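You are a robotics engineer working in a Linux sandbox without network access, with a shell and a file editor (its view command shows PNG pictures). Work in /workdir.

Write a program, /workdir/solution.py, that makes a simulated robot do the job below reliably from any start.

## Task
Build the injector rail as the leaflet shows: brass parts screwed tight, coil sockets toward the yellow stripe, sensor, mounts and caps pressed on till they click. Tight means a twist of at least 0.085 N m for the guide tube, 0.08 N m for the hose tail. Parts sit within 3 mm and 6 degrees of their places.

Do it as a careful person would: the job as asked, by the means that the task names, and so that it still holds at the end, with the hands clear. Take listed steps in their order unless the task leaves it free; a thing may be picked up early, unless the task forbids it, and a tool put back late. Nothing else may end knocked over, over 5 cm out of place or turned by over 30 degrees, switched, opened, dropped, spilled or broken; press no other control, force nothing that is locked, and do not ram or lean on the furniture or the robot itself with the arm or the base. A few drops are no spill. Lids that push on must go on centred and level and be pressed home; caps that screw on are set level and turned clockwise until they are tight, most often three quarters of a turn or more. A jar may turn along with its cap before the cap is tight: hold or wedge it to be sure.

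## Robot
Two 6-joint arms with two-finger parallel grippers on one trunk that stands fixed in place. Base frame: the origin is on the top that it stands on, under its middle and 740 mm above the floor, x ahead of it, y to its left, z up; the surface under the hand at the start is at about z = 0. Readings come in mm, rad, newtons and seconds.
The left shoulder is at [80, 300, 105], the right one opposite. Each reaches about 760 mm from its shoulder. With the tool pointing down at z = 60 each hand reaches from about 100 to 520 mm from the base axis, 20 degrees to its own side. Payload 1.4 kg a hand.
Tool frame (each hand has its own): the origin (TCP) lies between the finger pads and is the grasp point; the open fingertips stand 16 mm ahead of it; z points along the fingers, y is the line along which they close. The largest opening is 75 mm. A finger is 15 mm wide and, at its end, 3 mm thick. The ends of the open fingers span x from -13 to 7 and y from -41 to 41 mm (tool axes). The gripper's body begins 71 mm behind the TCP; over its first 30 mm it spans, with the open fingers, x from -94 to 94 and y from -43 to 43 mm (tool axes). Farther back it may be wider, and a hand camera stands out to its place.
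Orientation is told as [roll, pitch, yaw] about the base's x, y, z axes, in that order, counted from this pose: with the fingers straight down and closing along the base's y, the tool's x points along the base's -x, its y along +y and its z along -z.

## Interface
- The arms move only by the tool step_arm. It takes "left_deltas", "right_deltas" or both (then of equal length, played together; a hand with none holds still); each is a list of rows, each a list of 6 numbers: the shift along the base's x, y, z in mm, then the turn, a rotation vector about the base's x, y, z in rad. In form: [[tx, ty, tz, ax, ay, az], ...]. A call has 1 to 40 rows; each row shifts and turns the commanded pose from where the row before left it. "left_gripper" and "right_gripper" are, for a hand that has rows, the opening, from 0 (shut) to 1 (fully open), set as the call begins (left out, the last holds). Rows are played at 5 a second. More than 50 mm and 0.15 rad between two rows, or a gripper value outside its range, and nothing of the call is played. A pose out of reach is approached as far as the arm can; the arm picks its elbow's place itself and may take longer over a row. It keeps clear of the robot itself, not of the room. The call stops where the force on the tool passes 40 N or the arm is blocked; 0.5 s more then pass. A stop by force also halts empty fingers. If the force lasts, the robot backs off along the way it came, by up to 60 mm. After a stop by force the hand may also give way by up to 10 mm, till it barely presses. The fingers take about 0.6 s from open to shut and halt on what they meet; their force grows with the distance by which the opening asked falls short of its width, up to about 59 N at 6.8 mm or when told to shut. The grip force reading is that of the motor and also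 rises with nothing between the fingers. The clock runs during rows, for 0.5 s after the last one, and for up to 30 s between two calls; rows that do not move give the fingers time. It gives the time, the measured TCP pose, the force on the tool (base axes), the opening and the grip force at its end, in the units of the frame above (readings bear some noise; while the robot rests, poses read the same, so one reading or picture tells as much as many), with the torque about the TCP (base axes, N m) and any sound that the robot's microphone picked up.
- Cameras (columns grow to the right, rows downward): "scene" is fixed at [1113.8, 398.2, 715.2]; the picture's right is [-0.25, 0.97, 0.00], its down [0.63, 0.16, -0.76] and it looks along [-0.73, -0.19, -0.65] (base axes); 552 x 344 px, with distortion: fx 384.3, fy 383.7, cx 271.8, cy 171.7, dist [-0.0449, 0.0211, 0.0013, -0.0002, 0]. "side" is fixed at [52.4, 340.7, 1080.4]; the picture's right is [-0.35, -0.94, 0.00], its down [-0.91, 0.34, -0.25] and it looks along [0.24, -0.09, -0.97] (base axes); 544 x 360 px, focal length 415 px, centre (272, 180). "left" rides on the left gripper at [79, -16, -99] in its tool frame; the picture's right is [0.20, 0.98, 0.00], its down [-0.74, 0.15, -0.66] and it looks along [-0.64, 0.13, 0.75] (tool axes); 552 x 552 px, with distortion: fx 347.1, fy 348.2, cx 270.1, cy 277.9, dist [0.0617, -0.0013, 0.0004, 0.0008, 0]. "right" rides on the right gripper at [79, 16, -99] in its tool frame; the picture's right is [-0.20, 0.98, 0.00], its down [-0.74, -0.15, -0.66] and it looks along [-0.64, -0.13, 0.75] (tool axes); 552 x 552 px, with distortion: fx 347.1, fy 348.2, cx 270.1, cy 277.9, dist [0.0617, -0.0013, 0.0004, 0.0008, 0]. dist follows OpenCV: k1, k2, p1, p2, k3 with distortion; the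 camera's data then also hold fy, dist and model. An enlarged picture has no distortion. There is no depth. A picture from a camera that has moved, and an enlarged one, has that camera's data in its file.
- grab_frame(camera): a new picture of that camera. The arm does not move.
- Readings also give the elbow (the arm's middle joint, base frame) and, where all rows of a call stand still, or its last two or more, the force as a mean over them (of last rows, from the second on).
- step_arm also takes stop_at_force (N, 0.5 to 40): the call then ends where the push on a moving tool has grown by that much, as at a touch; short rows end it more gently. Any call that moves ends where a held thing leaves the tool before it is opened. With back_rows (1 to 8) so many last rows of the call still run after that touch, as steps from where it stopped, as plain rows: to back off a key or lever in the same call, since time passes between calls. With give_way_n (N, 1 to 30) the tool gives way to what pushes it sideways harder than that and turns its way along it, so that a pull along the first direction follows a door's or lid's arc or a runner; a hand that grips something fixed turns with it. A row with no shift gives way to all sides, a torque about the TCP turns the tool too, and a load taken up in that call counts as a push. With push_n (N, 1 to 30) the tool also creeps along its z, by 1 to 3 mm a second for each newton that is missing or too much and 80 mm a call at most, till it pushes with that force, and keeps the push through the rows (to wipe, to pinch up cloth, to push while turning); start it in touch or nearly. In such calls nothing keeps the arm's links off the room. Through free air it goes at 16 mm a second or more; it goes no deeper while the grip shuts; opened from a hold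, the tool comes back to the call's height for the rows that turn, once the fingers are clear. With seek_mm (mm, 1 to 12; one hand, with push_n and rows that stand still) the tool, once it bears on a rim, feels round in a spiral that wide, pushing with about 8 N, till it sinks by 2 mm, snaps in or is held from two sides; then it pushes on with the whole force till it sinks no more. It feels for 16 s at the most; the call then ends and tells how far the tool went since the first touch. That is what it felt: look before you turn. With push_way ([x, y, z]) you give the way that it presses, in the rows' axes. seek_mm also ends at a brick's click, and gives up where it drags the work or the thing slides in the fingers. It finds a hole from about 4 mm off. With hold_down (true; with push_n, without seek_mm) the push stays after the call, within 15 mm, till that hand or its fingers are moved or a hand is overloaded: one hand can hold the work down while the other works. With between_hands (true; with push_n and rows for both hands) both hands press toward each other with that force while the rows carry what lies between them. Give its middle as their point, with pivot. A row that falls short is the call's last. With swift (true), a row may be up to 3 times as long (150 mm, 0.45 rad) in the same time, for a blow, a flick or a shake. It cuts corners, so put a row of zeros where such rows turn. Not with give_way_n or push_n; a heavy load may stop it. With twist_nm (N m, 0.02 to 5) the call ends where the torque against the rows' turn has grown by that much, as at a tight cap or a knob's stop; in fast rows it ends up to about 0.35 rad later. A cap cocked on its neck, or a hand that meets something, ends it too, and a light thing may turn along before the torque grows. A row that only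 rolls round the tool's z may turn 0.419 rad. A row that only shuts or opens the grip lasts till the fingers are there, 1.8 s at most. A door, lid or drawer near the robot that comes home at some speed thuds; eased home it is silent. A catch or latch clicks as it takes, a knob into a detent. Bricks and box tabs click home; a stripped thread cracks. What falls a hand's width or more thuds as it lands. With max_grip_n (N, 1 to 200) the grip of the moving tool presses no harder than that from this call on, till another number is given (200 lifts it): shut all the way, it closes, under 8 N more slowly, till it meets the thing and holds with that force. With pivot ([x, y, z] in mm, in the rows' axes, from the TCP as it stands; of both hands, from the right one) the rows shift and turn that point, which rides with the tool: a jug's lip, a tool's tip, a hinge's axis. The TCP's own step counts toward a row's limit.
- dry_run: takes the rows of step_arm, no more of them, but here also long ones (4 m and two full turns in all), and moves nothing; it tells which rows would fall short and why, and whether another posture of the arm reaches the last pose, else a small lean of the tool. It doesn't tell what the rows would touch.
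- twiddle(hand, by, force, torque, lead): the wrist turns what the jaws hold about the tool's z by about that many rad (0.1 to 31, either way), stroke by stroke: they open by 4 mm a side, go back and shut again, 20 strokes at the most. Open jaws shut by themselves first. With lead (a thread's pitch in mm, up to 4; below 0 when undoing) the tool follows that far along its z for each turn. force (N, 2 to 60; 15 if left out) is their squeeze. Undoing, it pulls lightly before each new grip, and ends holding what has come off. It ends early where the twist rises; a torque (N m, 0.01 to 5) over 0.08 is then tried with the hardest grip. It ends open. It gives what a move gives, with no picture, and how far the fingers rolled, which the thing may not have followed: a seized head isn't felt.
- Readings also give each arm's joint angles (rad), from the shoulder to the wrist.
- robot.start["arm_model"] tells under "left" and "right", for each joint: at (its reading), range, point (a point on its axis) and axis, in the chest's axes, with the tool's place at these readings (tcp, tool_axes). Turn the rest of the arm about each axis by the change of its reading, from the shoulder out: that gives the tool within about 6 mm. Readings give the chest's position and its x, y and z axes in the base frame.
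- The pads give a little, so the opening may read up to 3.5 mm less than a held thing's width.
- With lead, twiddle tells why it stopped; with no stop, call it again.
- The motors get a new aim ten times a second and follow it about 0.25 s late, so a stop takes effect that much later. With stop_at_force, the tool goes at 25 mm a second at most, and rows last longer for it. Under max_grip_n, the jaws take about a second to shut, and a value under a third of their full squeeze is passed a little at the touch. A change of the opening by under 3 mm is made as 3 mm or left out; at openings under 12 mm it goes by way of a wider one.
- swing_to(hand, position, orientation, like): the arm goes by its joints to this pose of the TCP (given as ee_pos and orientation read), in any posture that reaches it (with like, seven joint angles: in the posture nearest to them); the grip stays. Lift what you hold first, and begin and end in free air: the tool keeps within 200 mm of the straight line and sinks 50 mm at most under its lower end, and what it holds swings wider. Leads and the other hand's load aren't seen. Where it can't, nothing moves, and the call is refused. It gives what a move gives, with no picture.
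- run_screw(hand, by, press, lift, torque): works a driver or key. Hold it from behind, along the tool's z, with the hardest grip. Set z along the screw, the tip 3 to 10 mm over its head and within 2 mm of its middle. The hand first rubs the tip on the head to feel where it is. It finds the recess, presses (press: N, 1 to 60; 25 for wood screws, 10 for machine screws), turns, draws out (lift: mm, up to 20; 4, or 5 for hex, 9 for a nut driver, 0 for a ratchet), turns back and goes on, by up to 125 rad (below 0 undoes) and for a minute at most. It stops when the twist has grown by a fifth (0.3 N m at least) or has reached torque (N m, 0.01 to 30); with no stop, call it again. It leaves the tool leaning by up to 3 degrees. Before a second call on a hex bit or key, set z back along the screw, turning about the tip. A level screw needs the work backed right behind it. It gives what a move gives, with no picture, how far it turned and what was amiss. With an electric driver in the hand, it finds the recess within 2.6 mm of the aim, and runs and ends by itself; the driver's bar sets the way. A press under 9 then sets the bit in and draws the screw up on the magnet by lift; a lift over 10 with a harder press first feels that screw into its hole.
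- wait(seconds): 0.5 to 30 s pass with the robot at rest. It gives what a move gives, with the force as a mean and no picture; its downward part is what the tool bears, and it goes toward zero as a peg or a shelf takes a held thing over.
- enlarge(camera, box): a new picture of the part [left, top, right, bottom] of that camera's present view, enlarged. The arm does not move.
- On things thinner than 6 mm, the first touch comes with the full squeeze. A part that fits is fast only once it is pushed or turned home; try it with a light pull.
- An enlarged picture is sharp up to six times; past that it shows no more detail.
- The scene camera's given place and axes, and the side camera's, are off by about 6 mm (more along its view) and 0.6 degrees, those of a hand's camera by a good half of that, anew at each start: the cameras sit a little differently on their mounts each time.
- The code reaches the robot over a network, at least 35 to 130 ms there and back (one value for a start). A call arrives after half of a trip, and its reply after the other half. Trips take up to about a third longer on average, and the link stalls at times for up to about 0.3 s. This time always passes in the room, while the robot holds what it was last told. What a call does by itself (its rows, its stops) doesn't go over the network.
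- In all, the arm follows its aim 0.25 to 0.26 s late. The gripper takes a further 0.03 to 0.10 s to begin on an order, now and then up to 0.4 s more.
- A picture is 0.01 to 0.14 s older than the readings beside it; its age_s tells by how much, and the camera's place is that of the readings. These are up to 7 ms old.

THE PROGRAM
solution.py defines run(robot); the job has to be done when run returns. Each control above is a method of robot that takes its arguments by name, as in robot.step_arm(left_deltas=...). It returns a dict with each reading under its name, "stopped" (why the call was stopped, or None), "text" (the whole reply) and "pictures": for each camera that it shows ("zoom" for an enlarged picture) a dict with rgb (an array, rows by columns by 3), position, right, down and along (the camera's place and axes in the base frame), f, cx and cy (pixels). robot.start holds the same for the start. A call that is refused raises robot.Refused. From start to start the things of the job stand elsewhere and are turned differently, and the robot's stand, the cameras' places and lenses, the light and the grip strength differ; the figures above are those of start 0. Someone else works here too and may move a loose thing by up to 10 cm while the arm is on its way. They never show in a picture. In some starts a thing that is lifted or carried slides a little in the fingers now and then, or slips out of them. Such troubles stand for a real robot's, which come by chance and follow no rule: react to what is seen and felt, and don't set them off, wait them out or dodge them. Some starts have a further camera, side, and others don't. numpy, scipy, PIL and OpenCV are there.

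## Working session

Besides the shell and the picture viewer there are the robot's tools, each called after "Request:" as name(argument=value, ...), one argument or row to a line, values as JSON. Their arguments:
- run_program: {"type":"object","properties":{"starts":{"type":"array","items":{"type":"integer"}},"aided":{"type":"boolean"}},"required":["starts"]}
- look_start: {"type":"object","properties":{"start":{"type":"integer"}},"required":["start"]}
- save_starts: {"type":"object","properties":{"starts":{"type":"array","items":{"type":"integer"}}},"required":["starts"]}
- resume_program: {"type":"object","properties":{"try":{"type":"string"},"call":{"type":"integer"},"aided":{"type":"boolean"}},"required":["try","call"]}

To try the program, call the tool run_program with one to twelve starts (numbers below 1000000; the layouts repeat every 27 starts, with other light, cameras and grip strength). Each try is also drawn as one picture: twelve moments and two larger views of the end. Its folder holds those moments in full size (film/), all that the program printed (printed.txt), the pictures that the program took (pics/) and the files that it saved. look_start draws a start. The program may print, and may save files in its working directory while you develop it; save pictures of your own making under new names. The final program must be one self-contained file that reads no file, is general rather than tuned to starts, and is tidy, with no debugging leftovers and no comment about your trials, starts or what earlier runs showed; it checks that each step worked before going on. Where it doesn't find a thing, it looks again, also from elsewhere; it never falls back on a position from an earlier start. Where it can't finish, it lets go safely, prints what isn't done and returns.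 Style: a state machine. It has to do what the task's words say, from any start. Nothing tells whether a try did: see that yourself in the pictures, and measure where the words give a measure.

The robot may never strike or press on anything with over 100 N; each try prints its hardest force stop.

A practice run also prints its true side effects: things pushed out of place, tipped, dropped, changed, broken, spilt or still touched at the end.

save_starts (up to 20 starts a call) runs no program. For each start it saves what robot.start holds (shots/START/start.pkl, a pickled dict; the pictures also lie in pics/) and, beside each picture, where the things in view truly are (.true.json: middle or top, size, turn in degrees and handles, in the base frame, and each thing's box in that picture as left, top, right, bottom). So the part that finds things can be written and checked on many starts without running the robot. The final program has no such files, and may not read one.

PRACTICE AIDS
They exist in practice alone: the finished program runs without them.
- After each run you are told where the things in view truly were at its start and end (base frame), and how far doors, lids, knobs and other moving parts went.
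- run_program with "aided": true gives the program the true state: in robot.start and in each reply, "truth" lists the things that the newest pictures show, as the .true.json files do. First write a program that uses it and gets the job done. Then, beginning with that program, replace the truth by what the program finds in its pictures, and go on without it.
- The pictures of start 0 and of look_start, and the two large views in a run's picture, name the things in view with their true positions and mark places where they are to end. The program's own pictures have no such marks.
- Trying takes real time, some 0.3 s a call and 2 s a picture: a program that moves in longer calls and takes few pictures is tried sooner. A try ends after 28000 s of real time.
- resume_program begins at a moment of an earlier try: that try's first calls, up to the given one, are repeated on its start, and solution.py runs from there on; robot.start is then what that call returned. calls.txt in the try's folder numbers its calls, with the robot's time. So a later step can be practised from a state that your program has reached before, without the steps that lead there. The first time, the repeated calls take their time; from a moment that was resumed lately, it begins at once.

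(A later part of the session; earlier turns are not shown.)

```bash
cd /workdir && cat src/a_geo.py src/b_parts.py src/e_room.py src/f_arm.py
```

```text
"""Builds the injector rail.

The hand cameras find the rail and calibrate the arms against it; all poses are then kept in the rail's frame, in mm.
Each part is found, regrasped until it points the right way, set in its place, fastened and checked in a new picture.
"""
import itertools
import math

import cv2
import numpy as np
from scipy.spatial import ConvexHull

DEG = math.pi / 180
UP = np.array([0.0, 0.0, 1.0])
HANDS = ("left", "right")


# ------------------------------------------------------------------ geometry

def rx(a):
    c, s = math.cos(a), math.sin(a)
    return np.array([[1, 0, 0], [0, c, -s], [0, s, c]])


def ry(a):
    c, s = math.cos(a), math.sin(a)
    return np.array([[c, 0, s], [0, 1, 0], [-s, 0, c]])


def rz(a):
    c, s = math.cos(a), math.sin(a)
    return np.array([[c, -s, 0], [s, c, 0], [0, 0, 1]])


def turn(vector):
    return cv2.Rodrigues(np.asarray(vector, float))[0]


def turn_vector(R):
    axis = np.array([R[2, 1] - R[1, 2], R[0, 2] - R[2, 0], R[1, 0] - R[0, 1]]) / 2
    sine, cosine = math.sqrt(axis @ axis), (R[0, 0] + R[1, 1] + R[2, 2] - 1) / 2
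    if sine < 1e-4:
        return axis if cosine > 0 else cv2.Rodrigues(np.ascontiguousarray(R))[0].ravel()
    return axis * math.atan2(sine, cosine) / sine


def pose(R=None, p=(0, 0, 0)):
    T = np.eye(4)
    T[:3, 3] = p
    if R is not None:
        T[:3, :3] = R
    return T


def shift(x=0.0, y=0.0, z=0.0):
    return pose(p=(x, y, z))


def flat(x, y, yaw):
    return pose(rz(yaw), (x, y, 0))


def heading(T):
    return math.atan2(T[1, 0], T[0, 0])


def inv(T):
    return pose(T[:3, :3].T, -T[:3, :3].T @ T[:3, 3])


def apply(T, points):
    return np.asarray(points, float) @ T[:3, :3].T + T[:3, 3]


def small(d):
    """The pose that shifts by d[:3] and turns by d[3:]."""
    return pose(turn(d[3:]), d[:3])


def gap(A, B):
    """The six numbers d with A @ small(d) = B."""
    D = inv(A) @ B
    return np.concatenate([D[:3, 3], turn_vector(D[:3, :3])])


def likeness(A, B):
    return max(0.0, 1 - norm(gap(A, B) * [1, 1, 1, 40, 40, 40]) / 40)


def between(A, B, mm, rad):
    """Even steps from one pose to another, none longer than given."""
    d = gap(A, B)
    n = max(1, math.ceil(max(norm(d[:3]) / mm, norm(d[3:]) / rad)))
    return [A @ small(d * (i + 1) / n) for i in range(n)]


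def adjoint(T):
    """Carries a small motion in the frame T over to the frame that T is given in."""
    A = np.zeros((6, 6))
    A[:3, :3] = A[3:, 3:] = T[:3, :3]
    A[:3, 3:] = np.cross(T[:3, 3], T[:3, :3].T).T
    return A


def spread(mm, degrees):
    """The covariance of a pose from its standard deviations."""
    return np.diag(np.concatenate([np.ones(3) * mm, np.ones(3) * degrees * DEG]) ** 2)


def norm(v):
    return float(np.linalg.norm(v))


def angle(a, b):
    return math.acos(np.clip(np.dot(a, b) / norm(a) / norm(b), -1, 1))


def wrap(a):
    return (a + math.pi) % (2 * math.pi) - math.pi


# ---------------------------------------------------------------- kinematics

DOWN = np.diag([-1.0, 1.0, -1.0])
SIDE = {"left": 1, "right": -1}
UPPER_ARM, FOREARM, FOREARM_BEND, WRIST_LINK = 264.0, 252.24, 0.2402, 74.0
WRIST_TO_TCP = np.array([44.0, 0.0, 166.3])
JOINT_LOW = np.array([-2.58, -1.536, 0.035, -1.536, -1.536, -2.059])
JOINT_HIGH = np.array([2.58, 2.059, 3.054, 1.536, 1.536, 2.059])


def arm_base(hand):
    return np.array([60.0, 300.0 * SIDE[hand], 105.0])


def skeleton(q, hand):
    """Shoulder, elbow, wrist pitch and wrist yaw joints, and the tool's pose."""
    c, s = math.cos(q[0]), math.sin(q[0])
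    pitch = q[1] + q[2] + q[3]
    r, z, joints = 20.0, 105.0, []
    for length, a in ((0, 0), (UPPER_ARM, q[1]), (FOREARM, q[1] + q[2] - FOREARM_BEND), (WRIST_LINK, pitch)):
        r, z = r + length * math.sin(a), z + length * math.cos(a)
        joints.append((60 + r * c, 300 * SIDE[hand] + r * s, z))
    R = rz(q[0]) @ ry(pitch) @ rx(-q[4]) @ rz(-q[5])
    return joints, pose(R, R @ WRIST_TO_TCP + joints[3])


def forward(q, hand):
    return skeleton(q, hand)[1]


def inverse(T, hand):
    """The joint angles for a tool pose, elbow up, or None beyond the arm's length."""
    R = T[:3, :3]
    wrist = T[:3, 3] - R @ WRIST_TO_TCP - arm_base(hand)
    swing = math.atan2(wrist[1], wrist[0])
    A = rz(-swing) @ R
    yaw = math.asin(min(1.0, max(-1.0, A[1, 2])))
    pitch = math.atan2(A[0, 2], A[2, 2]) % (2 * math.pi)
    B = (ry(pitch) @ rx(-yaw)).T @ A
    r = math.hypot(wrist[0], wrist[1]) - 20 - WRIST_LINK * math.sin(pitch)
    z = wrist[2] - WRIST_LINK * math.cos(pitch)
    c = (r * r + z * z - UPPER_ARM ** 2 - FOREARM ** 2) / (2 * UPPER_ARM * FOREARM)
    if abs(c) > 1:
        return None
    bend = math.acos(c)
    shoulder = math.atan2(r, z) - math.atan2(FOREARM * math.sin(bend), UPPER_ARM + FOREARM * c)
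    elbow = bend + FOREARM_BEND
    return np.array([swing, shoulder, elbow, pitch - shoulder - elbow, yaw, -math.atan2(B[1, 0], B[0, 0])])


def joint_room(q):
    """How far the joint nearest to its end still is from it."""
    if q is None:
        return -1.0
    return min((q - JOINT_LOW).min(), (JOINT_HIGH - q).min(), q[2] - FOREARM_BEND - 0.1)


def read_pose(reading, hand):
    roll, pitch, yaw = reading[hand + "_orientation"]
    return pose(rz(yaw) @ ry(pitch) @ rx(roll) @ DOWN, reading[hand + "_ee_pos"])


def nut(z0, z1):
    """The brass parts' hexagon, with a flat toward +x."""
    paint, points = rod("brass", 13.3, z0, z1, sides=6)
    return paint, np.array(points) @ rz(30 * DEG).T


LYING = ("lying", "rolled")


class Kind:
    """A sort of part. Its frame has the origin in its foot and z along its axis.

    radius and body: the radius and the ends of the section that the fingers take; grips: the best heights on it;
    stances: how it can rest, with the tilt of its axis; rare: the stances that it has only after a fall;
    roll: how far it is rolled to one side or the other when lying; gloss: faces that may mirror the lamps.
    """

    def __init__(self, name, paint, solids, radius, body, grips, stances, rare=(), roll=0, gloss=()):
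        self.name, self.paint, self.model = name, paint, Model(solids)
        self.looks = [self.model, Model([*solids, *gloss])] if gloss else [self.model]
        self.radius, self.body, self.grips, self.rare = radius, body, grips, rare
        self.length, self.skin = self.model.points[:, 2].max(), self.model.samples[:, :3]
        self.stances = {}
        for stance, tilt in stances.items():
            T = pose(ry(tilt * DEG) @ rz({"lying": roll, "rolled": -roll}.get(stance, 0) * DEG))
            self.stances[stance] = self.resting(T @ shift(z=-self.length / 2))

    def resting(self, T):
        """A pose moved up or down until the part touches the table."""
        return shift(z=-apply(T, self.model.points)[:, 2].min()) @ T


PLUNGER = Kind("plunger", "steel",
               [lathe("steel", [(2.4, 6), (25, 6), (25.8, 5.2)]), rod("red", 5.9, 0, 2.4), hole("shine", 5.2, 25.8)],
               6, (0, 25.8), (19, 22), {"upright": 0, "lying": 90, "inverted": 180})
TUBE = Kind("guide tube", "brass",
            [nut(0, 11.8), lathe("brass", [(11.8, 8.5), (38.8, 8.5), (40.2, 7.1)]),
             lathe("brass", [(40.2, 3.5), (47.2, 3.5), (48, 2.7)])],
            8.5, (11.8, 39.5), (30, 33), {"lying": 97.3, "upright": 0})
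TAIL = Kind("hose tail", "brass", [nut(0, 14.3), lathe("brass", [(14.3, 5.3), (22, 6.3), (33, 6.3), (40, 5)])],
            6.3, (14.3, 39), (29, 32), {"lying": 104, "upright": 0})
SENSOR = Kind("sensor", "green",
              [lathe("brass", [(0, 3.3), (0.7, 4), (10.8, 4)]), rod("green", 9, 10.8, 29.3),
               rod("black", 6.5, 29.3, 37)],
              9, (10.8, 29.3), (22,), {"lying": 90, "inverted": 180, "upright": 0}, rare=("upright",))
MOUNT = Kind("mount", "blue",
             [lathe("blue", [(0, 10), (14, 10), (15, 9)]), rod("steel", 8.9, 15, 15.8), rod("steel", 2.4, 15.8, 25)],
             10, (0, 15.8), (11, 14), {"lying": 90, "upright": 0})
COIL = Kind("coil", "orange",
            [rod("steel", 15, 0, 1.6), rod("orange", 14.9, 1.6, 25.2), rod("steel", 15, 25.2, 26.8),
             hole("orange", 8.7, 0), hole("orange", 8.7, 26.8), box("black", (12, 27), (-7.8, 7.8), (10.2, 23))],
            15, (0, 26.8), (20, 23), {"upright": 0, "lying": 90, "rolled": 90, "inverted": 180},
            rare=("lying", "rolled", "inverted"), roll=74)
CAP = Kind("cap", "black", [lathe("black", [(0, 11.5), (14, 11.5), (15, 10.5)])],
           11.5, (0, 15), (11.5, 14), {"upright": 0, "lying": 90, "inverted": 180},
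           rare=("lying", "inverted"), gloss=[hole("shine", 10.5, 15), hole("shine", 11.4, 0)])
KINDS = (PLUNGER, TUBE, TAIL, SENSOR, MOUNT, COIL, CAP)


class Slot:
    """A part's place on the rail, with the height of its foot when home, set on loosely, and meeting its seat."""

    def __init__(self, kind, x, y, home, rest, entry, fastening=None):
        self.kind, self.rest, self.entry, self.fastening = kind, rest, entry, fastening
        self.pose = self.seen = pose(rz(math.pi), (x, y, home))
        self.filled = self.fast = self.done = False
        self.effort = self.misses = self.searches = self.presses = self.firm_presses = 0
        self.viewpoints, self.unseen, self.worked_by = [], [], []


def assembly():
    """The slots, in the leaflet's order."""
    plungers = [Slot(PLUNGER, SEAT_X, y, 38, 38, 45) for y in SEAT_YS]
    tubes = [Slot(TUBE, SEAT_X, y, 38, 42, 64, "screw") for y in SEAT_YS]
    fittings = [Slot(MOUNT, PEG_X, y, 26, 27.5, 34, "press") for y in (-END_Y, END_Y)]
    fittings += [Slot(SENSOR, SEAT_X, -END_Y, 40, 42, 50, "press"), Slot(TAIL, SEAT_X, END_Y, 38, 42, 45, "screw")]
    coils = [Slot(COIL, SEAT_X, y, 50, 50, 86) for y in SEAT_YS]
    caps = [Slot(CAP, SEAT_X, y, 78, 79.5, 86, "press") for y in SEAT_YS]
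    return plungers + tubes + fittings + coils + caps


# ----------------------------------------------------------------- obstacles

def block(T, x, y, z, radius=0.0):
    """An obstacle: a box in the frame T, grown sideways by a radius."""
    low, high = np.array([x, y, z], float).T
    return inv(T @ pose(p=(low + high) / 2)), (high - low) / 2, radius


def pillar(x, y, radius, top, bottom=0.0):
    return block(np.eye(4), (x, x), (y, y), (bottom, top), radius)


def blocks_of(model, T):
    """Obstacles that stand for a model's solids."""
    blocks = []
    for corners, centre, half in zip(model.corners, model.centres, (np.ptp(c, axis=0) / 2 for c in model.corners)):
        if half[2] > 0.5:
            radius = half[:2].max() if len(corners) > 8 else 0.0
            half = half * [0, 0, 1] if radius else half
            blocks.append(block(T, *zip(centre - half, centre + half), radius))
    return blocks


def distances(blocks, points):
    """Each point's distance from the nearest of some obstacles."""
    if not blocks:
        return np.full(len(points), np.inf)
    T, half, radius = (np.array(column) for column in zip(*blocks))
    d = np.abs(points @ T[:, :3, :3].transpose(0, 2, 1) + T[:, None, :3, 3]) - half[:, None]
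    side = (np.hypot(np.maximum(d[..., 0], 0), np.maximum(d[..., 1], 0))
            + np.minimum(np.maximum(d[..., 0], d[..., 1]), 0) - radius[:, None])
    outside = np.hypot(np.maximum(side, 0), np.maximum(d[..., 2], 0))
    return (outside + np.minimum(np.maximum(side, d[..., 2]), 0)).min(0)


def finger_balls():
    sections = [(16, -4.8, 2.5, 2), (9, -11, 3.4, 3), (2, -17.5, 4.3, 3), (-5, -24, 5.1, 4), (-12, -30, 6, 4),
                (-22, -39, 10, 4), (-32, -48, 14, 4), (-43, -66, 18, 5), (-49, -88, 21, 6), (-64, -93, 22, 6)]
    return np.array([(x, y, z, 0) for z, back, thick, n in sections
                     for x in np.linspace(back, 4.8, n) for y in (0, thick)])


FINGER_BALLS = finger_balls()
PALM_BALLS = np.array([(x, y, -68, 12) for x in np.linspace(-82, -6, 4) for y in np.linspace(-37, 37, 4)]
                      + [(-44, 0, z, 32) for z in (-100, -135, -166)] + [(-80, 0, -92, 18)]
                      + [(-10, 0, -112, 12)])
CAMERA_BALLS = np.array([(80, -16, -102, 17), (84, -17, -116, 21),
                         (10, -7, -113, 11), (30, -10, -113, 11), (50, -13, -113, 11)])


def tool_balls(hand, width):
    """Balls (x, y, z, radius) that stand for the hand, in the tool frame."""
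    finger = FINGER_BALLS + [0, width / 2, 0, 0]
    return np.concatenate([finger, finger * [1, -1, 1, 1], PALM_BALLS, CAMERA_BALLS * [1, SIDE[hand], 1, 1]])


def link_balls(q, hand):
    """Balls that stand for the arm between the shoulder and the hand."""
    shoulder, elbow, pitch, yaw = (np.array(p) for p in skeleton(q, hand)[0])
    motor = yaw - 55 * rz(q[0]) @ ry(q[1] + q[2] + q[3])[:, 0]
    centres = [*np.linspace(shoulder, elbow, 6)[1:], *np.linspace(elbow, pitch, 6)[1:], motor]
    return np.column_stack([centres, [40] * 5 + [45] * 4 + [40, 36]])


def load_balls(kind, held):
    """Balls that stand for a part at a pose in the tool frame."""
    model = kind.model
    radii = [max(np.ptp(corners, axis=0)) / 2 for corners in model.corners]
    return np.column_stack([apply(held, model.centres), radii])


GUARD_BALLS = np.array([(-3, 15, -12, 19), (-8, -14, 0, 20), (-35, -2, -66, 48), (-54, -2, -136, 48), (81, -17, -118, 32),
                        (-6, 32, -68, 21), (-6, -26, -63, 25), (-78, 38, -61, 13), (-78, -34, -66, 20)], float)
MAST = [(0, 0, 30, 1200), (0, 0, 55, 45)]
MAST_BLOCKS = [pillar(*upright) for upright in MAST]


def guard_room(q, hand):
    """How far the arm is from where the robot stops it to spare its foot, its upper link or the mast."""
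    joints, T = skeleton(q, hand)
    points, foot = apply(T, GUARD_BALLS[:, :3] * [1, SIDE[hand], 1]), arm_base(hand) + [6, 0, -61]
    rooms = [(joints[3] - arm_base(hand)) @ rz(q[0])[:, 0] - 60]
    if q[2] > 1.6:
        for a, b, radius in ((*np.array(joints[:2]), 42), (foot - [0, 74, 0], foot + [0, 74, 0], 31)):
            along = np.clip((points - a) @ (b - a) / norm(b - a) ** 2, 0, 1)
            rooms.append((np.linalg.norm(points - a - np.outer(along, b - a), axis=1) - GUARD_BALLS[:, 3]).min() - radius)
    if q[0] * SIDE[hand] < -0.8:
        links = link_balls(q, hand)
        rooms.append((distances(MAST_BLOCKS, points) - GUARD_BALLS[:, 3]).min() - 2)
        rooms.append((distances(MAST_BLOCKS, links[:, :3]) - links[:, 3]).min() - 24)
    return min(rooms)


class Space:
    """What one arm, with a given opening and load, has to keep clear of."""

    def __init__(self, arm, blocks, width, load=()):
        self.hand, self.base, self.to_read, self.blocks = arm.hand, arm.base, arm.to_read, blocks
        self.balls = np.concatenate([tool_balls(arm.hand, width), np.reshape(load, (-1, 4))])
        self.centres = np.array([inv(T)[:3, 3] for T, _, _ in blocks])
        self.radii = np.array([norm(half) + radius for _, half, radius in blocks])

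    def near(self, point, reach):
        close = np.linalg.norm(self.centres - point, axis=1) < self.radii + reach
        return [self.blocks[i] for i in np.flatnonzero(close)]

    def room(self, q, floor=None):
        """The least clearance in this posture, up to 40 mm. Where the table's height is given, the tips may touch it."""
        T, links = self.base @ forward(q, self.hand), link_balls(q, self.hand)
        links[:, :3] = apply(self.base, links[:, :3])
        points, radii = apply(T, self.balls[:, :3]), self.balls[:, 3]
        above = points[:, 2] - radii
        if floor is not None:
            above = above[self.balls[:, 2] < -20] - floor
        own = guard_room(self.to_read(q), self.hand) - 2
        hand = distances(self.near(apply(T, (-15, 0, -70)), 175), points) - radii
        arm = distances(self.near(links[7, :3], 260), links[3:, :3]) - links[3:, 3]
        return min(40.0, above.min(), hand.min(), arm.min(), own)

    def is_clear(self, route, margin, ends):
        """Whether a route keeps the margin; near the ends, given as (place, room), it needs no more than they have."""
        for a, b in zip(route, route[1:]):
            n = math.ceil(np.abs((b - a) * [500, 500, 450, 260, 190, 110]).sum() / 14) + 1
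            for share in sorted(np.linspace(0, 1, n + 1), key=lambda s: abs(s - 0.5)):
                q = a + (b - a) * share
                tcp = forward(q, self.hand)[:3, 3]
                if self.room(q) < min(margin, *(room + 0.25 * norm(tcp - place) for place, room in ends)):
                    return False
        return True

    def raised(self, q, height):
        """A posture like q with the hand that much higher, tilted outward where the wrist needs it."""
        T = forward(q, self.hand)
        for tilt in np.arange(0, 50, 7) * DEG:
            for back in (0, 0.6):
                R = rz(q[0]) @ ry(-tilt) @ rz(-q[0]) @ T[:3, :3]
                up = inverse(pose(R, T[:3, 3] + rz(q[0]) @ [-back * height, 0, height]), self.hand)
                if joint_room(up) > 0.04:
                    return up
        return q

    def arches(self, start, goal):
        """Routes from start to goal that go higher and higher."""
        yield [start, goal]
        low = [forward(q, self.hand)[2, 3] for q in (start, goal)]
        for level in (65, 90, 115, 140, 170, 210):
            a, b = (self.raised(q, max(0.0, level - z)) for q, z in zip((start, goal), low))
            yield [start, a, b, goal]
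            yield [start, a, self.raised((a + b) / 2, 45), b, goal]
        a, b = (self.raised(q, max(0.0, 130 - z)) for q, z in zip((start, goal), low))
        for high in ((-0.3, 1.65, 1.45), (-0.6, 1.8, 1.45)):
            folded = [np.array([q[0], *high, 0, q[5]]) for q in (start, goal)]
            yield [start, a, *folded, b, goal]
            yield [start, *folded, goal]

    def detour(self, start, goal, margin, ends):
        """A route through random postures, grown from both ends."""
        trees, random = ([[start]], [[goal]]), np.random.default_rng(0)
        for _ in range(400):
            tree = trees[random.integers(2)]
            q = np.clip(tree[random.integers(len(tree))][-1] + random.normal(0, 0.4, 6) * random.random(),
                        JOINT_LOW + 0.1, JOINT_HIGH - 0.1)
            if joint_room(q) > 0.05 and self.room(q) > margin:
                nearest = [min(tree, key=lambda branch: norm(branch[-1] - q)) for tree in trees]
                joined = [self.is_clear([branch[-1], q], margin, ends) for branch in nearest]
                if all(joined):
                    return nearest[0] + [q] + nearest[1][::-1]
                if any(joined):
                    trees[joined.index(True)].append(nearest[joined.index(True)] + [q])
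        return None

    def route(self, start, goal):
        """Postures that lead from start to goal, as low as the things between them allow; or None."""
        ends = [(forward(q, self.hand)[:3, 3], self.room(q) - 1.5) for q in (start, goal)]
        for margin in (16, 8):
            for route in self.arches(start, goal):
                if self.is_clear(route, margin, ends):
                    return route
        return self.detour(start, goal, 8, ends) or self.detour(start, goal, 3, ends)


# ---------------------------------------------------------------------- arms

FULL_WIDTH = 75.0
GIVE = 1.3  # mm by which the arm yields to a newton
STIFFNESS = np.array([80, 80, 80, 15, 15, 15.0])  # N m for a radian, of each joint
STRAIGHT_ELBOW = 0.75  # below this angle the readings may stray by more than the calibration can follow
HELD_UP = 9.5  # mm above its aim, from which on the hand must be resting on something; more when far out


class Trouble(Exception):
    """A step did not work out."""


class Arm:
    """Moves one arm. Poses and postures are true ones, as far as the calibration knows them."""

    def __init__(self, robot, hand, calibration):
        self.robot, self.hand, self.calibration = robot, hand, calibration
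        self.reading = robot.start
        self.command = read_pose(self.reading, hand)
        self.table = None
        self.leeway = 28.0  # mm by which its reach may be longer than it seems from afar
        self.awake = self.calibrated = self.parked = self.snapped = False

    @property
    def read_q(self):
        q = inverse(read_pose(self.reading, self.hand), self.hand)
        if joint_room(q) > -0.1:
            return q
        j, s = self.reading[self.hand + "_joint angles"], SIDE[self.hand]
        return np.array([-s * j[0], j[1], j[3], j[4], s * (j[5] - math.pi / 2), s * j[6]])

    @property
    def q(self):
        return self.read_q + self.calibration.joint_error(self.hand, self.read_q)

    @property
    def base(self):
        return self.calibration.base(self.hand)

    @property
    def shoulder(self):
        return apply(self.base, arm_base(self.hand))

    @property
    def pose(self):
        return self.base @ forward(self.q, self.hand)

    @property
    def width(self):
        return self.reading[self.hand + "_gripper_width"]

    def to_read(self, q):
        return q - self.calibration.joint_error(self.hand, q)

    def room_at(self, q):
        return -1.0 if q is None else min(joint_room(self.to_read(q)), joint_room(q) + 0.03)

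    def solve(self, T, margin=0.05):
        q = inverse(inv(self.base) @ T, self.hand)
        return q if self.room_at(q) > margin else None

    def aim(self, q):
        return forward(np.clip(self.to_read(q), JOINT_LOW + 0.012, JOINT_HIGH - 0.012), self.hand)

    def note(self, reading, trust):
        """Takes in a reply. The command is drawn toward the measured pose by some share, or more when far off."""
        self.reading = reading
        self.snapped |= "snap" in reading["text"] or "click" in reading["text"]
        d = gap(self.command, read_pose(reading, self.hand))
        if reading.get("stopped") or "out of reach" in reading["text"]:
            trust = 1.0
        elif trust:
            trust = max(trust, 1 - 3.5 / (norm(d[:3]) + 1e-9))
        self.command = self.command @ small(trust * d)

    def rows(self, aims):
        return [[float(x) for x in (*(B - A)[:3, 3], *turn_vector(B[:3, :3] @ A[:3, :3].T))]
                for A, B in zip([self.command, *aims], aims)]

    def play(self, aims, width=None, trust=0.25, **options):
        """Plays poses, given as the readings would have them. Gives the reason for a stop, if there was one."""
        if width is not None:
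            options[self.hand + "_gripper"] = float(np.clip(width / FULL_WIDTH, 0, 1))
        while aims:
            aims = [T for A, B in zip([self.command, *aims], aims) for T in between(A, B, 45, 0.145)]
            reading = self.robot.step_arm(**{self.hand + "_deltas": self.rows(aims[:40])}, **options)
            self.command, aims = aims[:40][-1], aims[40:]
            self.note(reading, trust)
            if reading.get("stopped") or aims and "would meet" in reading["text"]:
                return reading.get("stopped") or "it would meet the robot"
        return None

    def is_allowed(self, q):
        """Asks the robot whether it would let the arm into a posture."""
        aims = [self.aim(step) for step in np.linspace(self.q, q, 7)[1:]]
        return "no clear posture" not in self.robot.dry_run(**{self.hand + "_deltas": self.rows(aims)})["text"]

    def follow(self, route, width=None):
        """Goes through some postures, gently at the start and at the end."""
        route = [self.q, *route[1:]]
        dense = [a + (b - a) * s for a, b in zip(route, route[1:]) for s in np.linspace(0, 1, 30)]
        aims = [self.aim(q) for q in dense]
        steps = [gap(A, B) for A, B in zip(aims, aims[1:])]
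        rows = np.cumsum([0] + [max(norm(d[:3]) / 36, norm(d[3:]) / 0.115) + 1e-6 for d in steps])
        n = math.ceil(rows[-1]) + 1
        pace = np.cumsum([min(1.0, (i + 1) / 2, (n - i) / 2) for i in range(n)])
        at = pace / pace[-1] * rows[-1]
        postures = np.column_stack([np.interp(at, rows, column) for column in np.transpose(dense)])
        aims = [self.aim(q) for q in postures]
        stopped = self.play(aims + aims[-1:], width)
        if stopped:
            raise Trouble("the arm was stopped: " + stopped)

    def aim_at(self, T):
        q = inverse(inv(self.base) @ T, self.hand)
        if q is None:
            raise Trouble("a pose is out of reach")
        return self.aim(q)

    def slide(self, T, step=12.0, width=None):
        """Goes straight to a pose."""
        stopped = self.play(between(self.command, self.aim_at(T), step, 0.008 * step), width)
        if stopped:
            raise Trouble("the arm was stopped: " + stopped)
        if self.pose[2, 3] > T[2, 3] + HELD_UP * max(1.0, norm(T[:3, 3] - self.shoulder) / 500):
            raise Trouble("something is in the way under the hand")

    def settle(self, T, tolerance, point=(0, 0, 12), tries=6):
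        """Corrects until a point of the tool is that near to its place; along the tool twice that will do."""
        for attempt in range(tries + 1):
            miss = (apply(self.pose, point) - apply(T, point)) @ T[:3, :3]
            if norm(miss * [1, 1, 0.5]) < tolerance * (1 + 0.08 * attempt) or attempt == tries:
                return norm(miss)
            self.command = self.command @ small(0.3 * gap(self.command, read_pose(self.reading, self.hand)))
            self.slide(T, 6)

    def push(self, force, aims=None, rows=5, **options):
        """Pushes straight down. The command then lies beyond the tool by as much as the arm yields."""
        way = (self.aim_at(shift(z=-5) @ self.pose) - self.aim_at(self.pose))[:3, 3]
        way /= norm(way)
        stopped = self.play(aims or [self.command] * rows, trust=1.0, push_n=force, push_way=way.tolist(), **options)
        borne = np.clip(-way @ self.reading[self.hand + "_contact_force"], 0, 40)
        self.command = shift(*way * GIVE * borne * (not stopped)) @ self.command
        return stopped

    def bear_down(self, q, force):
        """Aims each joint as far past the read posture q as it yields when the tool presses straight down."""
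        levers = np.array([(forward(q + step, self.hand) - forward(q, self.hand))[2, 3] for step in np.eye(6) * 1e-3])
        aim = forward(q - force * levers / STIFFNESS, self.hand)
        return self.play([*between(self.command, aim, 8, 0.05), aim], trust=0.0)

    def grip(self, width):
        self.play([self.command], width, 0.0)

    def rise(self, height, width=None):
        """Goes straight up, by less where the arm's reach ends."""
        for share in (1.0, 0.6, 0.3):
            T = shift(z=height * share) @ self.pose
            if self.solve(T, 0) is not None:
                self.slide(T, 10, width)
                self.settle(T, 4.0, tries=2)
                break

    def picture(self, box=None):
        if box is None:
            return self.robot.grab_frame(camera=self.hand)["pictures"][self.hand]
        return self.robot.enlarge(camera=self.hand, box=box)["pictures"]["zoom"]
```

```bash
cd /workdir && sed -n 40,100p dev/mock2.py; cat dev/hooks.py | head -120
```

```text
    need={k:sum(x.kind is k for x in B.slots) for k in KINDS}
    true=[p for k in KINDS for p in sorted([p for p in B.parts if p.kind is k],key=lambda p:-p.score)[:need[k]]];j.bench.parts=list(true)
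    if s>=1000:
        j.bench.parts=[]
        for slot in B.slots:
            k=slot.kind
            while True:
                st='upright' if k in(PLUNGER,COIL,CAP) and rng.random()>.08 else 'lying'
                p=Part(k,st,flat(rng.uniform(-250,280),rng.uniform(-100,440) if k in(TUBE,COIL) else rng.uniform(-440,60),rng.uniform(-3.14,3.14)))
                pts=apply(p.pose,k.skin)
                if (distances(j.bench.blocks(j.arms[0]),pts).min()>7 and j.bench.within_reach(p.centre) and apply(inv(B.leaflet),p.centre)[0]<-35+99*(abs(apply(inv(B.leaflet),p.centre)[1])>250)
                    and min(norm((p.centre-a.shoulder)[:2]) for a in j.arms)<680 and apply(inv(j.calibration.stand()),p.centre)[0]>60): break
            j.bench.parts.append(p)
    for a in j.arms: a.table=np.ones(3)*128
    globals()['displacement']=lambda v,p:np.zeros(3);j.eyes.zoom=lambda *a,**k:None
    E=j.eyes;E.look=lambda arm,o=():(None,None);E.loose_part=lambda arm,p:(p if p.score!=0.42 else j.bench.forget(p));E.held_part=lambda arm,k,h,v=None:h
    E.seated_part=lambda arm,slot:slot.pose@pose(rz(.1*(slot.kind is COIL and slot.effort<4)))
    forgot=[];f0=j.bench.forget
    def forget(p): f0(p);forgot[:]=[p]
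    j.bench.forget=forget
    j.bench.update=lambda v:None;j.bench.prepare=lambda v:v
    def survey(arm):
        j.eyes.travel(arm,survey_posture(arm.hand,0.),0);return []
    E.survey=survey
    def calibrate(arm): arm.calibrated=True;return []
    E.calibrate=calibrate
    def start():
        for arm in j.arms: arm.follow([arm.q,np.array([arm.q[0],-0.1,1.45,1.45,0,0])],0)
        j.arms[1].follow([j.arms[1].q,park_posture('right')]);j.arms[1].parked=True;j.arms[0].calibrated=j.arms[0].awake=True;return j.choose_slot
    state=start;t0=time.time();hist=[];told=[];j.reviewed=True
    while state:
        r.state=state.__name__;hist.append(r.state)
        if verbose: print(r.state,j.slot and j.slot.kind.name)
        try: state=state()
        except Trouble as e:
            t=(r.state,j.slot and j.slot.kind.name,'Trouble:',str(e),j.part and (j.part.stance,str(j.part.centre.round()),'r%d'%min(norm((j.part.centre-a.shoulder)[:2]) for a in j.arms)));state=j.put_back
            if t not in told: print('  ',s,*t);told.append(t)
        if state==j.search:
            print('  ',s,'SEARCH',j.slot.kind.name,[(p.stance,p.centre.round(),p.setbacks) for p in j.bench.parts if p.kind is j.slot.kind]);j.slot.effort=99;j.slot.done=j.slot.filled=True;j.slot.lost=True;state=j.choose_slot
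    print(s,'L%d'%(key%27),'rakes %d'%hist.count('draw_nearer'),''.join('.#'[x.done and not hasattr(x,'lost')] for x in j.bench.slots),'robot %ds calls %d picks %d cpu %ds'%(r.t,r.n,hist.count('pick'),time.time()-t0),'right' if j.arms[1].calibrated else '',flush=True)
_fy=Job.free_yaws
def _f(self,z,w,*a):
    r=_fy(self,z,w,*a);lean=math.acos(-self.slant[2,2])/DEG
    if lean>1: print("   lean",self.slot.kind.name,self.slot.pose[1,3],self.arm.hand,round(lean),len(r),"sweep %.1f"%widest_sweep(list(r))[1])
    return r
Job.free_yaws=_f
_nu=Planner.nudge
def _n(self):
    t=time.time();r=_nu(self);p=self.part;B=self.bench
    print('   nudge',p.kind.name,p.stance,p.centre.round(),'r',[round(norm((p.centre-a.shoulder)[:2])) for a in self.arms],'leaf',apply(inv(B.leaflet),p.centre)[:2].round(),'base',apply(inv(B.calibration.stand()),p.centre)[:2].round(),'gap %d'%distances(B.blocks(self.arms[0],[p]),apply(p.pose,p.kind.skin)).min(),r and (r[0].hand,r[2].round()),'%ds'%(time.time()-t),flush=True);return r
Planner.nudge=_n
Space.detour=_det
for s in _args: mock(int(s))


# ---- development hooks
import time as _time, traceback as _tb, pickle as _pk, os as _os
np.set_printoptions(precision=1,suppress=True,linewidth=200)
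_LOG=open('log.txt','w');_T=[0.0];_J=[];_N=[0]
def _log(*a): print('%6.1f'%_T[0],*a,file=_LOG,flush=True)
_print=print
def print(*a,**k):
    if 'file' in k: return _print(*a,**k)
    if isinstance(a[-1],Exception) and not isinstance(a[-1],Trouble): _log('PRINT BUG',_tb.format_exc()[-900:])
    _log('PRINT',*a,'w%.1f'%_J[0].arm.width if _J else '')
def _shot(view,fit,text,size=276):
    im=np.clip(view.rgb,0,255).astype('u1');k=1
    P=[]
    if fit is not None and hasattr(fit,'outline'):
        U=view.pixels(apply(fit.pose,fit.outline.points));lo,hi=U.min(0),U.max(0);c=(lo+hi)/2;h=max(60,(hi-lo).max()*.75);h=min(h,276);c=np.clip(c,h,552-h)
        k=size/2/h;im=cv2.warpAffine(im,np.float32([[k,0,-(c[0]-h)*k],[0,k,-(c[1]-h)*k]]),(size,size),flags=cv2.INTER_LINEAR)
        for u,e,st in zip((U-c+h)*k,fit.miss,fit.strength): cv2.circle(im,tuple(np.int32(u+.5)),1,(0,255,0) if abs(e)<max(1,view.f/500) and st>.3 else (255,0,0) if st>.3 else (255,0,255),-1)
    else: im=cv2.resize(im,(size,size),interpolation=cv2.INTER_AREA)
    t='%d %s'%(_T[0],text);cv2.putText(im,t,(3,13),0,.42,(0,0,0),3);cv2.putText(im,t,(3,13),0,.42,(255,255,0),1)
    _os.makedirs('shots',exist_ok=True);cv2.imwrite('shot_%03d_%d_%s.jpg'%(_N[0],_T[0],text.split()[0]),im[...,::-1]);_N[0]+=1
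_FITS=[];_fi=Fit.__init__
def _fit(self,view,model,*a,**k):
    _fi(self,view,model,*a,**k);self.view=view;self.model=model;_FITS.append(self);del _FITS[:-40]
Fit.__init__=_fit
def _wrap(cls,name,after):
    f=getattr(cls,name)
    def g(self,*a,**k):
        _FITS.clear();r=f(self,*a,**k);after(self,r,*a,**k);return r
    setattr(cls,name,g)
def _best(): return max(_FITS,key=lambda f:f.support)
def _ang(T): return 'p%s ax%s'%(T[:3,3],T[:3,2]*57.3)
def _lp(self,r,arm,part,*a):
    if not _FITS: return _log('  loose',part.kind.name,part.stance,part.centre,'NOTHING THERE')
    f=min(_FITS,key=lambda f:abs(f.support-r.score)) if r else _best();_dump('loose',self.bench,[f.view],(KINDS.index(part.kind),part.stance,part.place))
    _shot(f.view,f,'loose %.2f'%f.support);_log('  loose',part.kind.name,part.stance,part.centre,'sup %.2f'%f.support,r and (r.stance+' d%s z%.1f dyaw %.0f'%((r.centre-part.centre),r.place[2,3],wrap(heading(r.place)-heading(part.place))/DEG)))
_wrap(Eyes,'loose_part',_lp)
def _hp(self,r,arm,kind,held,view=None,*a,**k):
    f=_best();_shot(f.view,f,'held %.2f'%f.support);_log('  held',['%.2f'%x.support for x in _FITS],'w%.1f'%arm.width,'was',_ang(held),'now',None if r is None else _ang(r))
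_wrap(Eyes,'held_part',_hp)
def _sp(self,r,arm,slot,*a,**k):
    f=max([f for f in _FITS if f.model is slot.kind.model],key=lambda f:f.support);_shot(f.view,f,'seated %.2f'%f.support)
    D=None if r is None else inv(slot.pose)@r
    _dump('seated',self.bench,list({id(x.view):x.view for x in _FITS}.values()),(self.bench.slots.index(slot),r))
    _log('  seated',slot.kind.name,'NONE' if r is None else _ang(D)+' yaw %.1f'%(heading(D)/DEG),'sup %.2f len %d'%(f.support,f.length),*_truth(arm.robot.job))
_wrap(Eyes,'seated_part',_sp)
def _lk(self,r,*a,**k):
    f=r[1] or (_FITS[0] if _FITS else None)
    _log('  look','no rail' if f is None else '%s sup %.2f len %d sur %.1f'%('REJ' if not r[1] else 'ok' if len(_FITS)==1 else 'WIDE' if f is _FITS[1] else 'WEAK',f.support,f.length,f.surprise))
_wrap(Eyes,'look',_lk)
_vi=View.__init__
def _view(self,picture,hand,q,width,table):
    _vi(self,picture,hand,q,width,table);self.raw=(picture,hand,q,width,table)
View.__init__=_view
def _dump(tag,bench,views,extra=None):
    V=[({**v.raw[0],'rgb':cv2.imencode('.jpg',v.raw[0]['rgb'],[1,96,cv2.IMWRITE_JPEG_SAMPLING_FACTOR,cv2.IMWRITE_JPEG_SAMPLING_FACTOR_444])[1]},*v.raw[1:]) for v in views]
    _pk.dump(dict(views=V,x=bench.calibration.x,P=bench.calibration.P,stated=bench.calibration.stated,leaflet=bench.leaflet,slots=[(s.filled,s.seen) for s in bench.slots],parts=[(KINDS.index(p.kind),p.stance,p.place,p.score,p.seen_from) for p in bench.parts],extra=extra,truth=bench.arms[0].robot.last.get('truth')),open('d_%04d_%s.pkl'%(_T[0],tag),'wb'))
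def _up(self,r,views):
    _dump('update%d'%len(views),self,views)
    if len(views)>1: _log('  parts',*['%s/%s(%d,%d)%d'%(p.kind.name[:3],p.stance[0],*p.centre[:2],p.score*100) for p in self.parts])
    else: _shot(views[0],None,'inspect')
_wrap(Bench,'update',_up)
def _nm(self,r):
    _log('  plan',self.kind.name,self.part.stance,self.part.centre,'score %.2f'%self.part.score,r and '%s%s cost %.1f tilt %.0f%s open %d -> %s'%(r.arm.hand,' daring'*self.daring,r.cost,r.tilt/DEG,'',r.opening,'slot' if r.into else (r.result.stance,r.result.centre)))
_wrap(Planner,'next_move',_nm)
def _am(self,r,move,held): _log('  amend',r and 'cost %.1f tilt %.0f -> %s'%(r.cost,r.tilt/DEG,'slot' if r.into else (r.result.stance,r.result.centre)))
_wrap(Planner,'amend',_am)
def _nu(self,r): _log('  nudge',r and '%s tip%s ax%s way%s'%(r[0].hand,apply(r[1],(0,0,16))-self.part.place[:3,3],r[1][:3,2]*10,r[2])+' lack %d r %d'%(norm(r[3]),norm((self.part.centre-r[0].shoulder)[:2])))
_wrap(Planner,'nudge',_nu)
def _bd(self,r,q,force): _log('  bear',force,'F',np.array(self.reading[self.hand+'_contact_force'])@rz(q[0]),'moved',(read_pose(self.reading,self.hand)-forward(q,self.hand))[:3,3]@rz(q[0]),'w%.1f'%self.width,r or '','CLICK'*self.snapped)
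_wrap(Arm,'bear_down',_bd)
def _ri(self,*a,**k):
    if _J and _J[0].nudge and _J[0].held is None and self.width<2: _log('  before rise tip',apply(self.pose,(0,0,16)),'F',np.array(self.reading[self.hand+'_contact_force']),'tcp',np.array(self.reading[self.hand+'_ee_pos']))
    _rs(self,*a,**k)
_rs=Arm.rise;Arm.rise=_ri
_dp=displacement
def displacement(view,part):
    _FITS.clear();r=_dp(view,part)
    if not _FITS: return r
    _shot(view,_best(),'loose %.2f'%_best().support);_log('  displacement',r,'%.2f'%_best().support,view.q/DEG);return r
_gr=Arm.grip
def _grip(self,width):
    if width and _J and _J[0].slot and _J[0].slot.fastening=='screw' and _J[0].held is None: _log('  twist %.2f'%self.reading[self.hand+'_torque'][2])
    _gr(self,width)
Arm.grip=_grip
def _st(self,r,*a,**k): _log('  settle %.1f'%r)
_wrap(Arm,'settle',_st)
def _stk(self,r,*a,**k): _log('  stroke %.2f of %.2f'%(r[0],a[1]),r[1],self.arm.pose[:3,3]-self.over(a[0],a[2])[:3,3])
_wrap(Job,'stroke',_stk)
_sl=Arm.slide
def _slide(self,T,*a,**k):
    _sl(self,T,*a,**k);d=self.pose[:3,3]-T[:3,3]
    if norm(d)>4: _log('  slide off',d)
Arm.slide=_slide
class _Robot:
    def __init__(self,robot): self._r=robot;self.last={};self.start=robot.start;self.Refused=robot.Refused;self.n=0;self.job=None
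    def __getattr__(self,name):
        f=getattr(self._r,name)
        def g(**k):
            r=f(**k);self.n+=1;self.last=r if 'truth' in r else getattr(self,'last',{});_T[0]=r.get('t',_T[0]);j=self.job
            special={a:b for a,b in k.items() if a in('push_n','seek_mm','stop_at_force','twist_nm','by','torque','force','give_way_n')}
            if name!='dry_run' and (special or r.get('stopped') or 'heard' in r['text'] or 'out of reach' in r['text']):
                h=j.arm.hand;extra=[l for l in r['text'].split('\n') if not l.startswith(('t:','left_','right_','chest','left joints allow','right joints allow','truth'))]
                _log('  #%d'%self.n,name,special,'F',np.array(r[h+'_contact_force']),'M',np.array(r[h+'_torque'])*100,'w',r[h+'_gripper_width'],'tcp',np.array(r[h+'_ee_pos']),'|',' '.join(extra)[:200])
            return r
        return g
def _truth(job,near=None,r=14):
    L=job.arm.robot.last.get('truth') or [];out=[]
    near=job.slot.pose[:3,3] if near is None else near
    for t in L:
        c=apply(job.calibration.stand(),t['centre'])
        if norm((c-near)[:2])<r: out.append('%s z%s yaw%s tilt%s'%(t['name'],t.get('foot_top_z'),t.get('yaw'),t.get('tilt')))
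    return out
_run=run
def run(robot):
    robot=_Robot(robot);job=robot.job=Job(robot);_setup(job);_J.append(job)
    for name,f in list(vars(Job).items()):
        if name in _STATES:
            def g(self,f=f,name=name):
```

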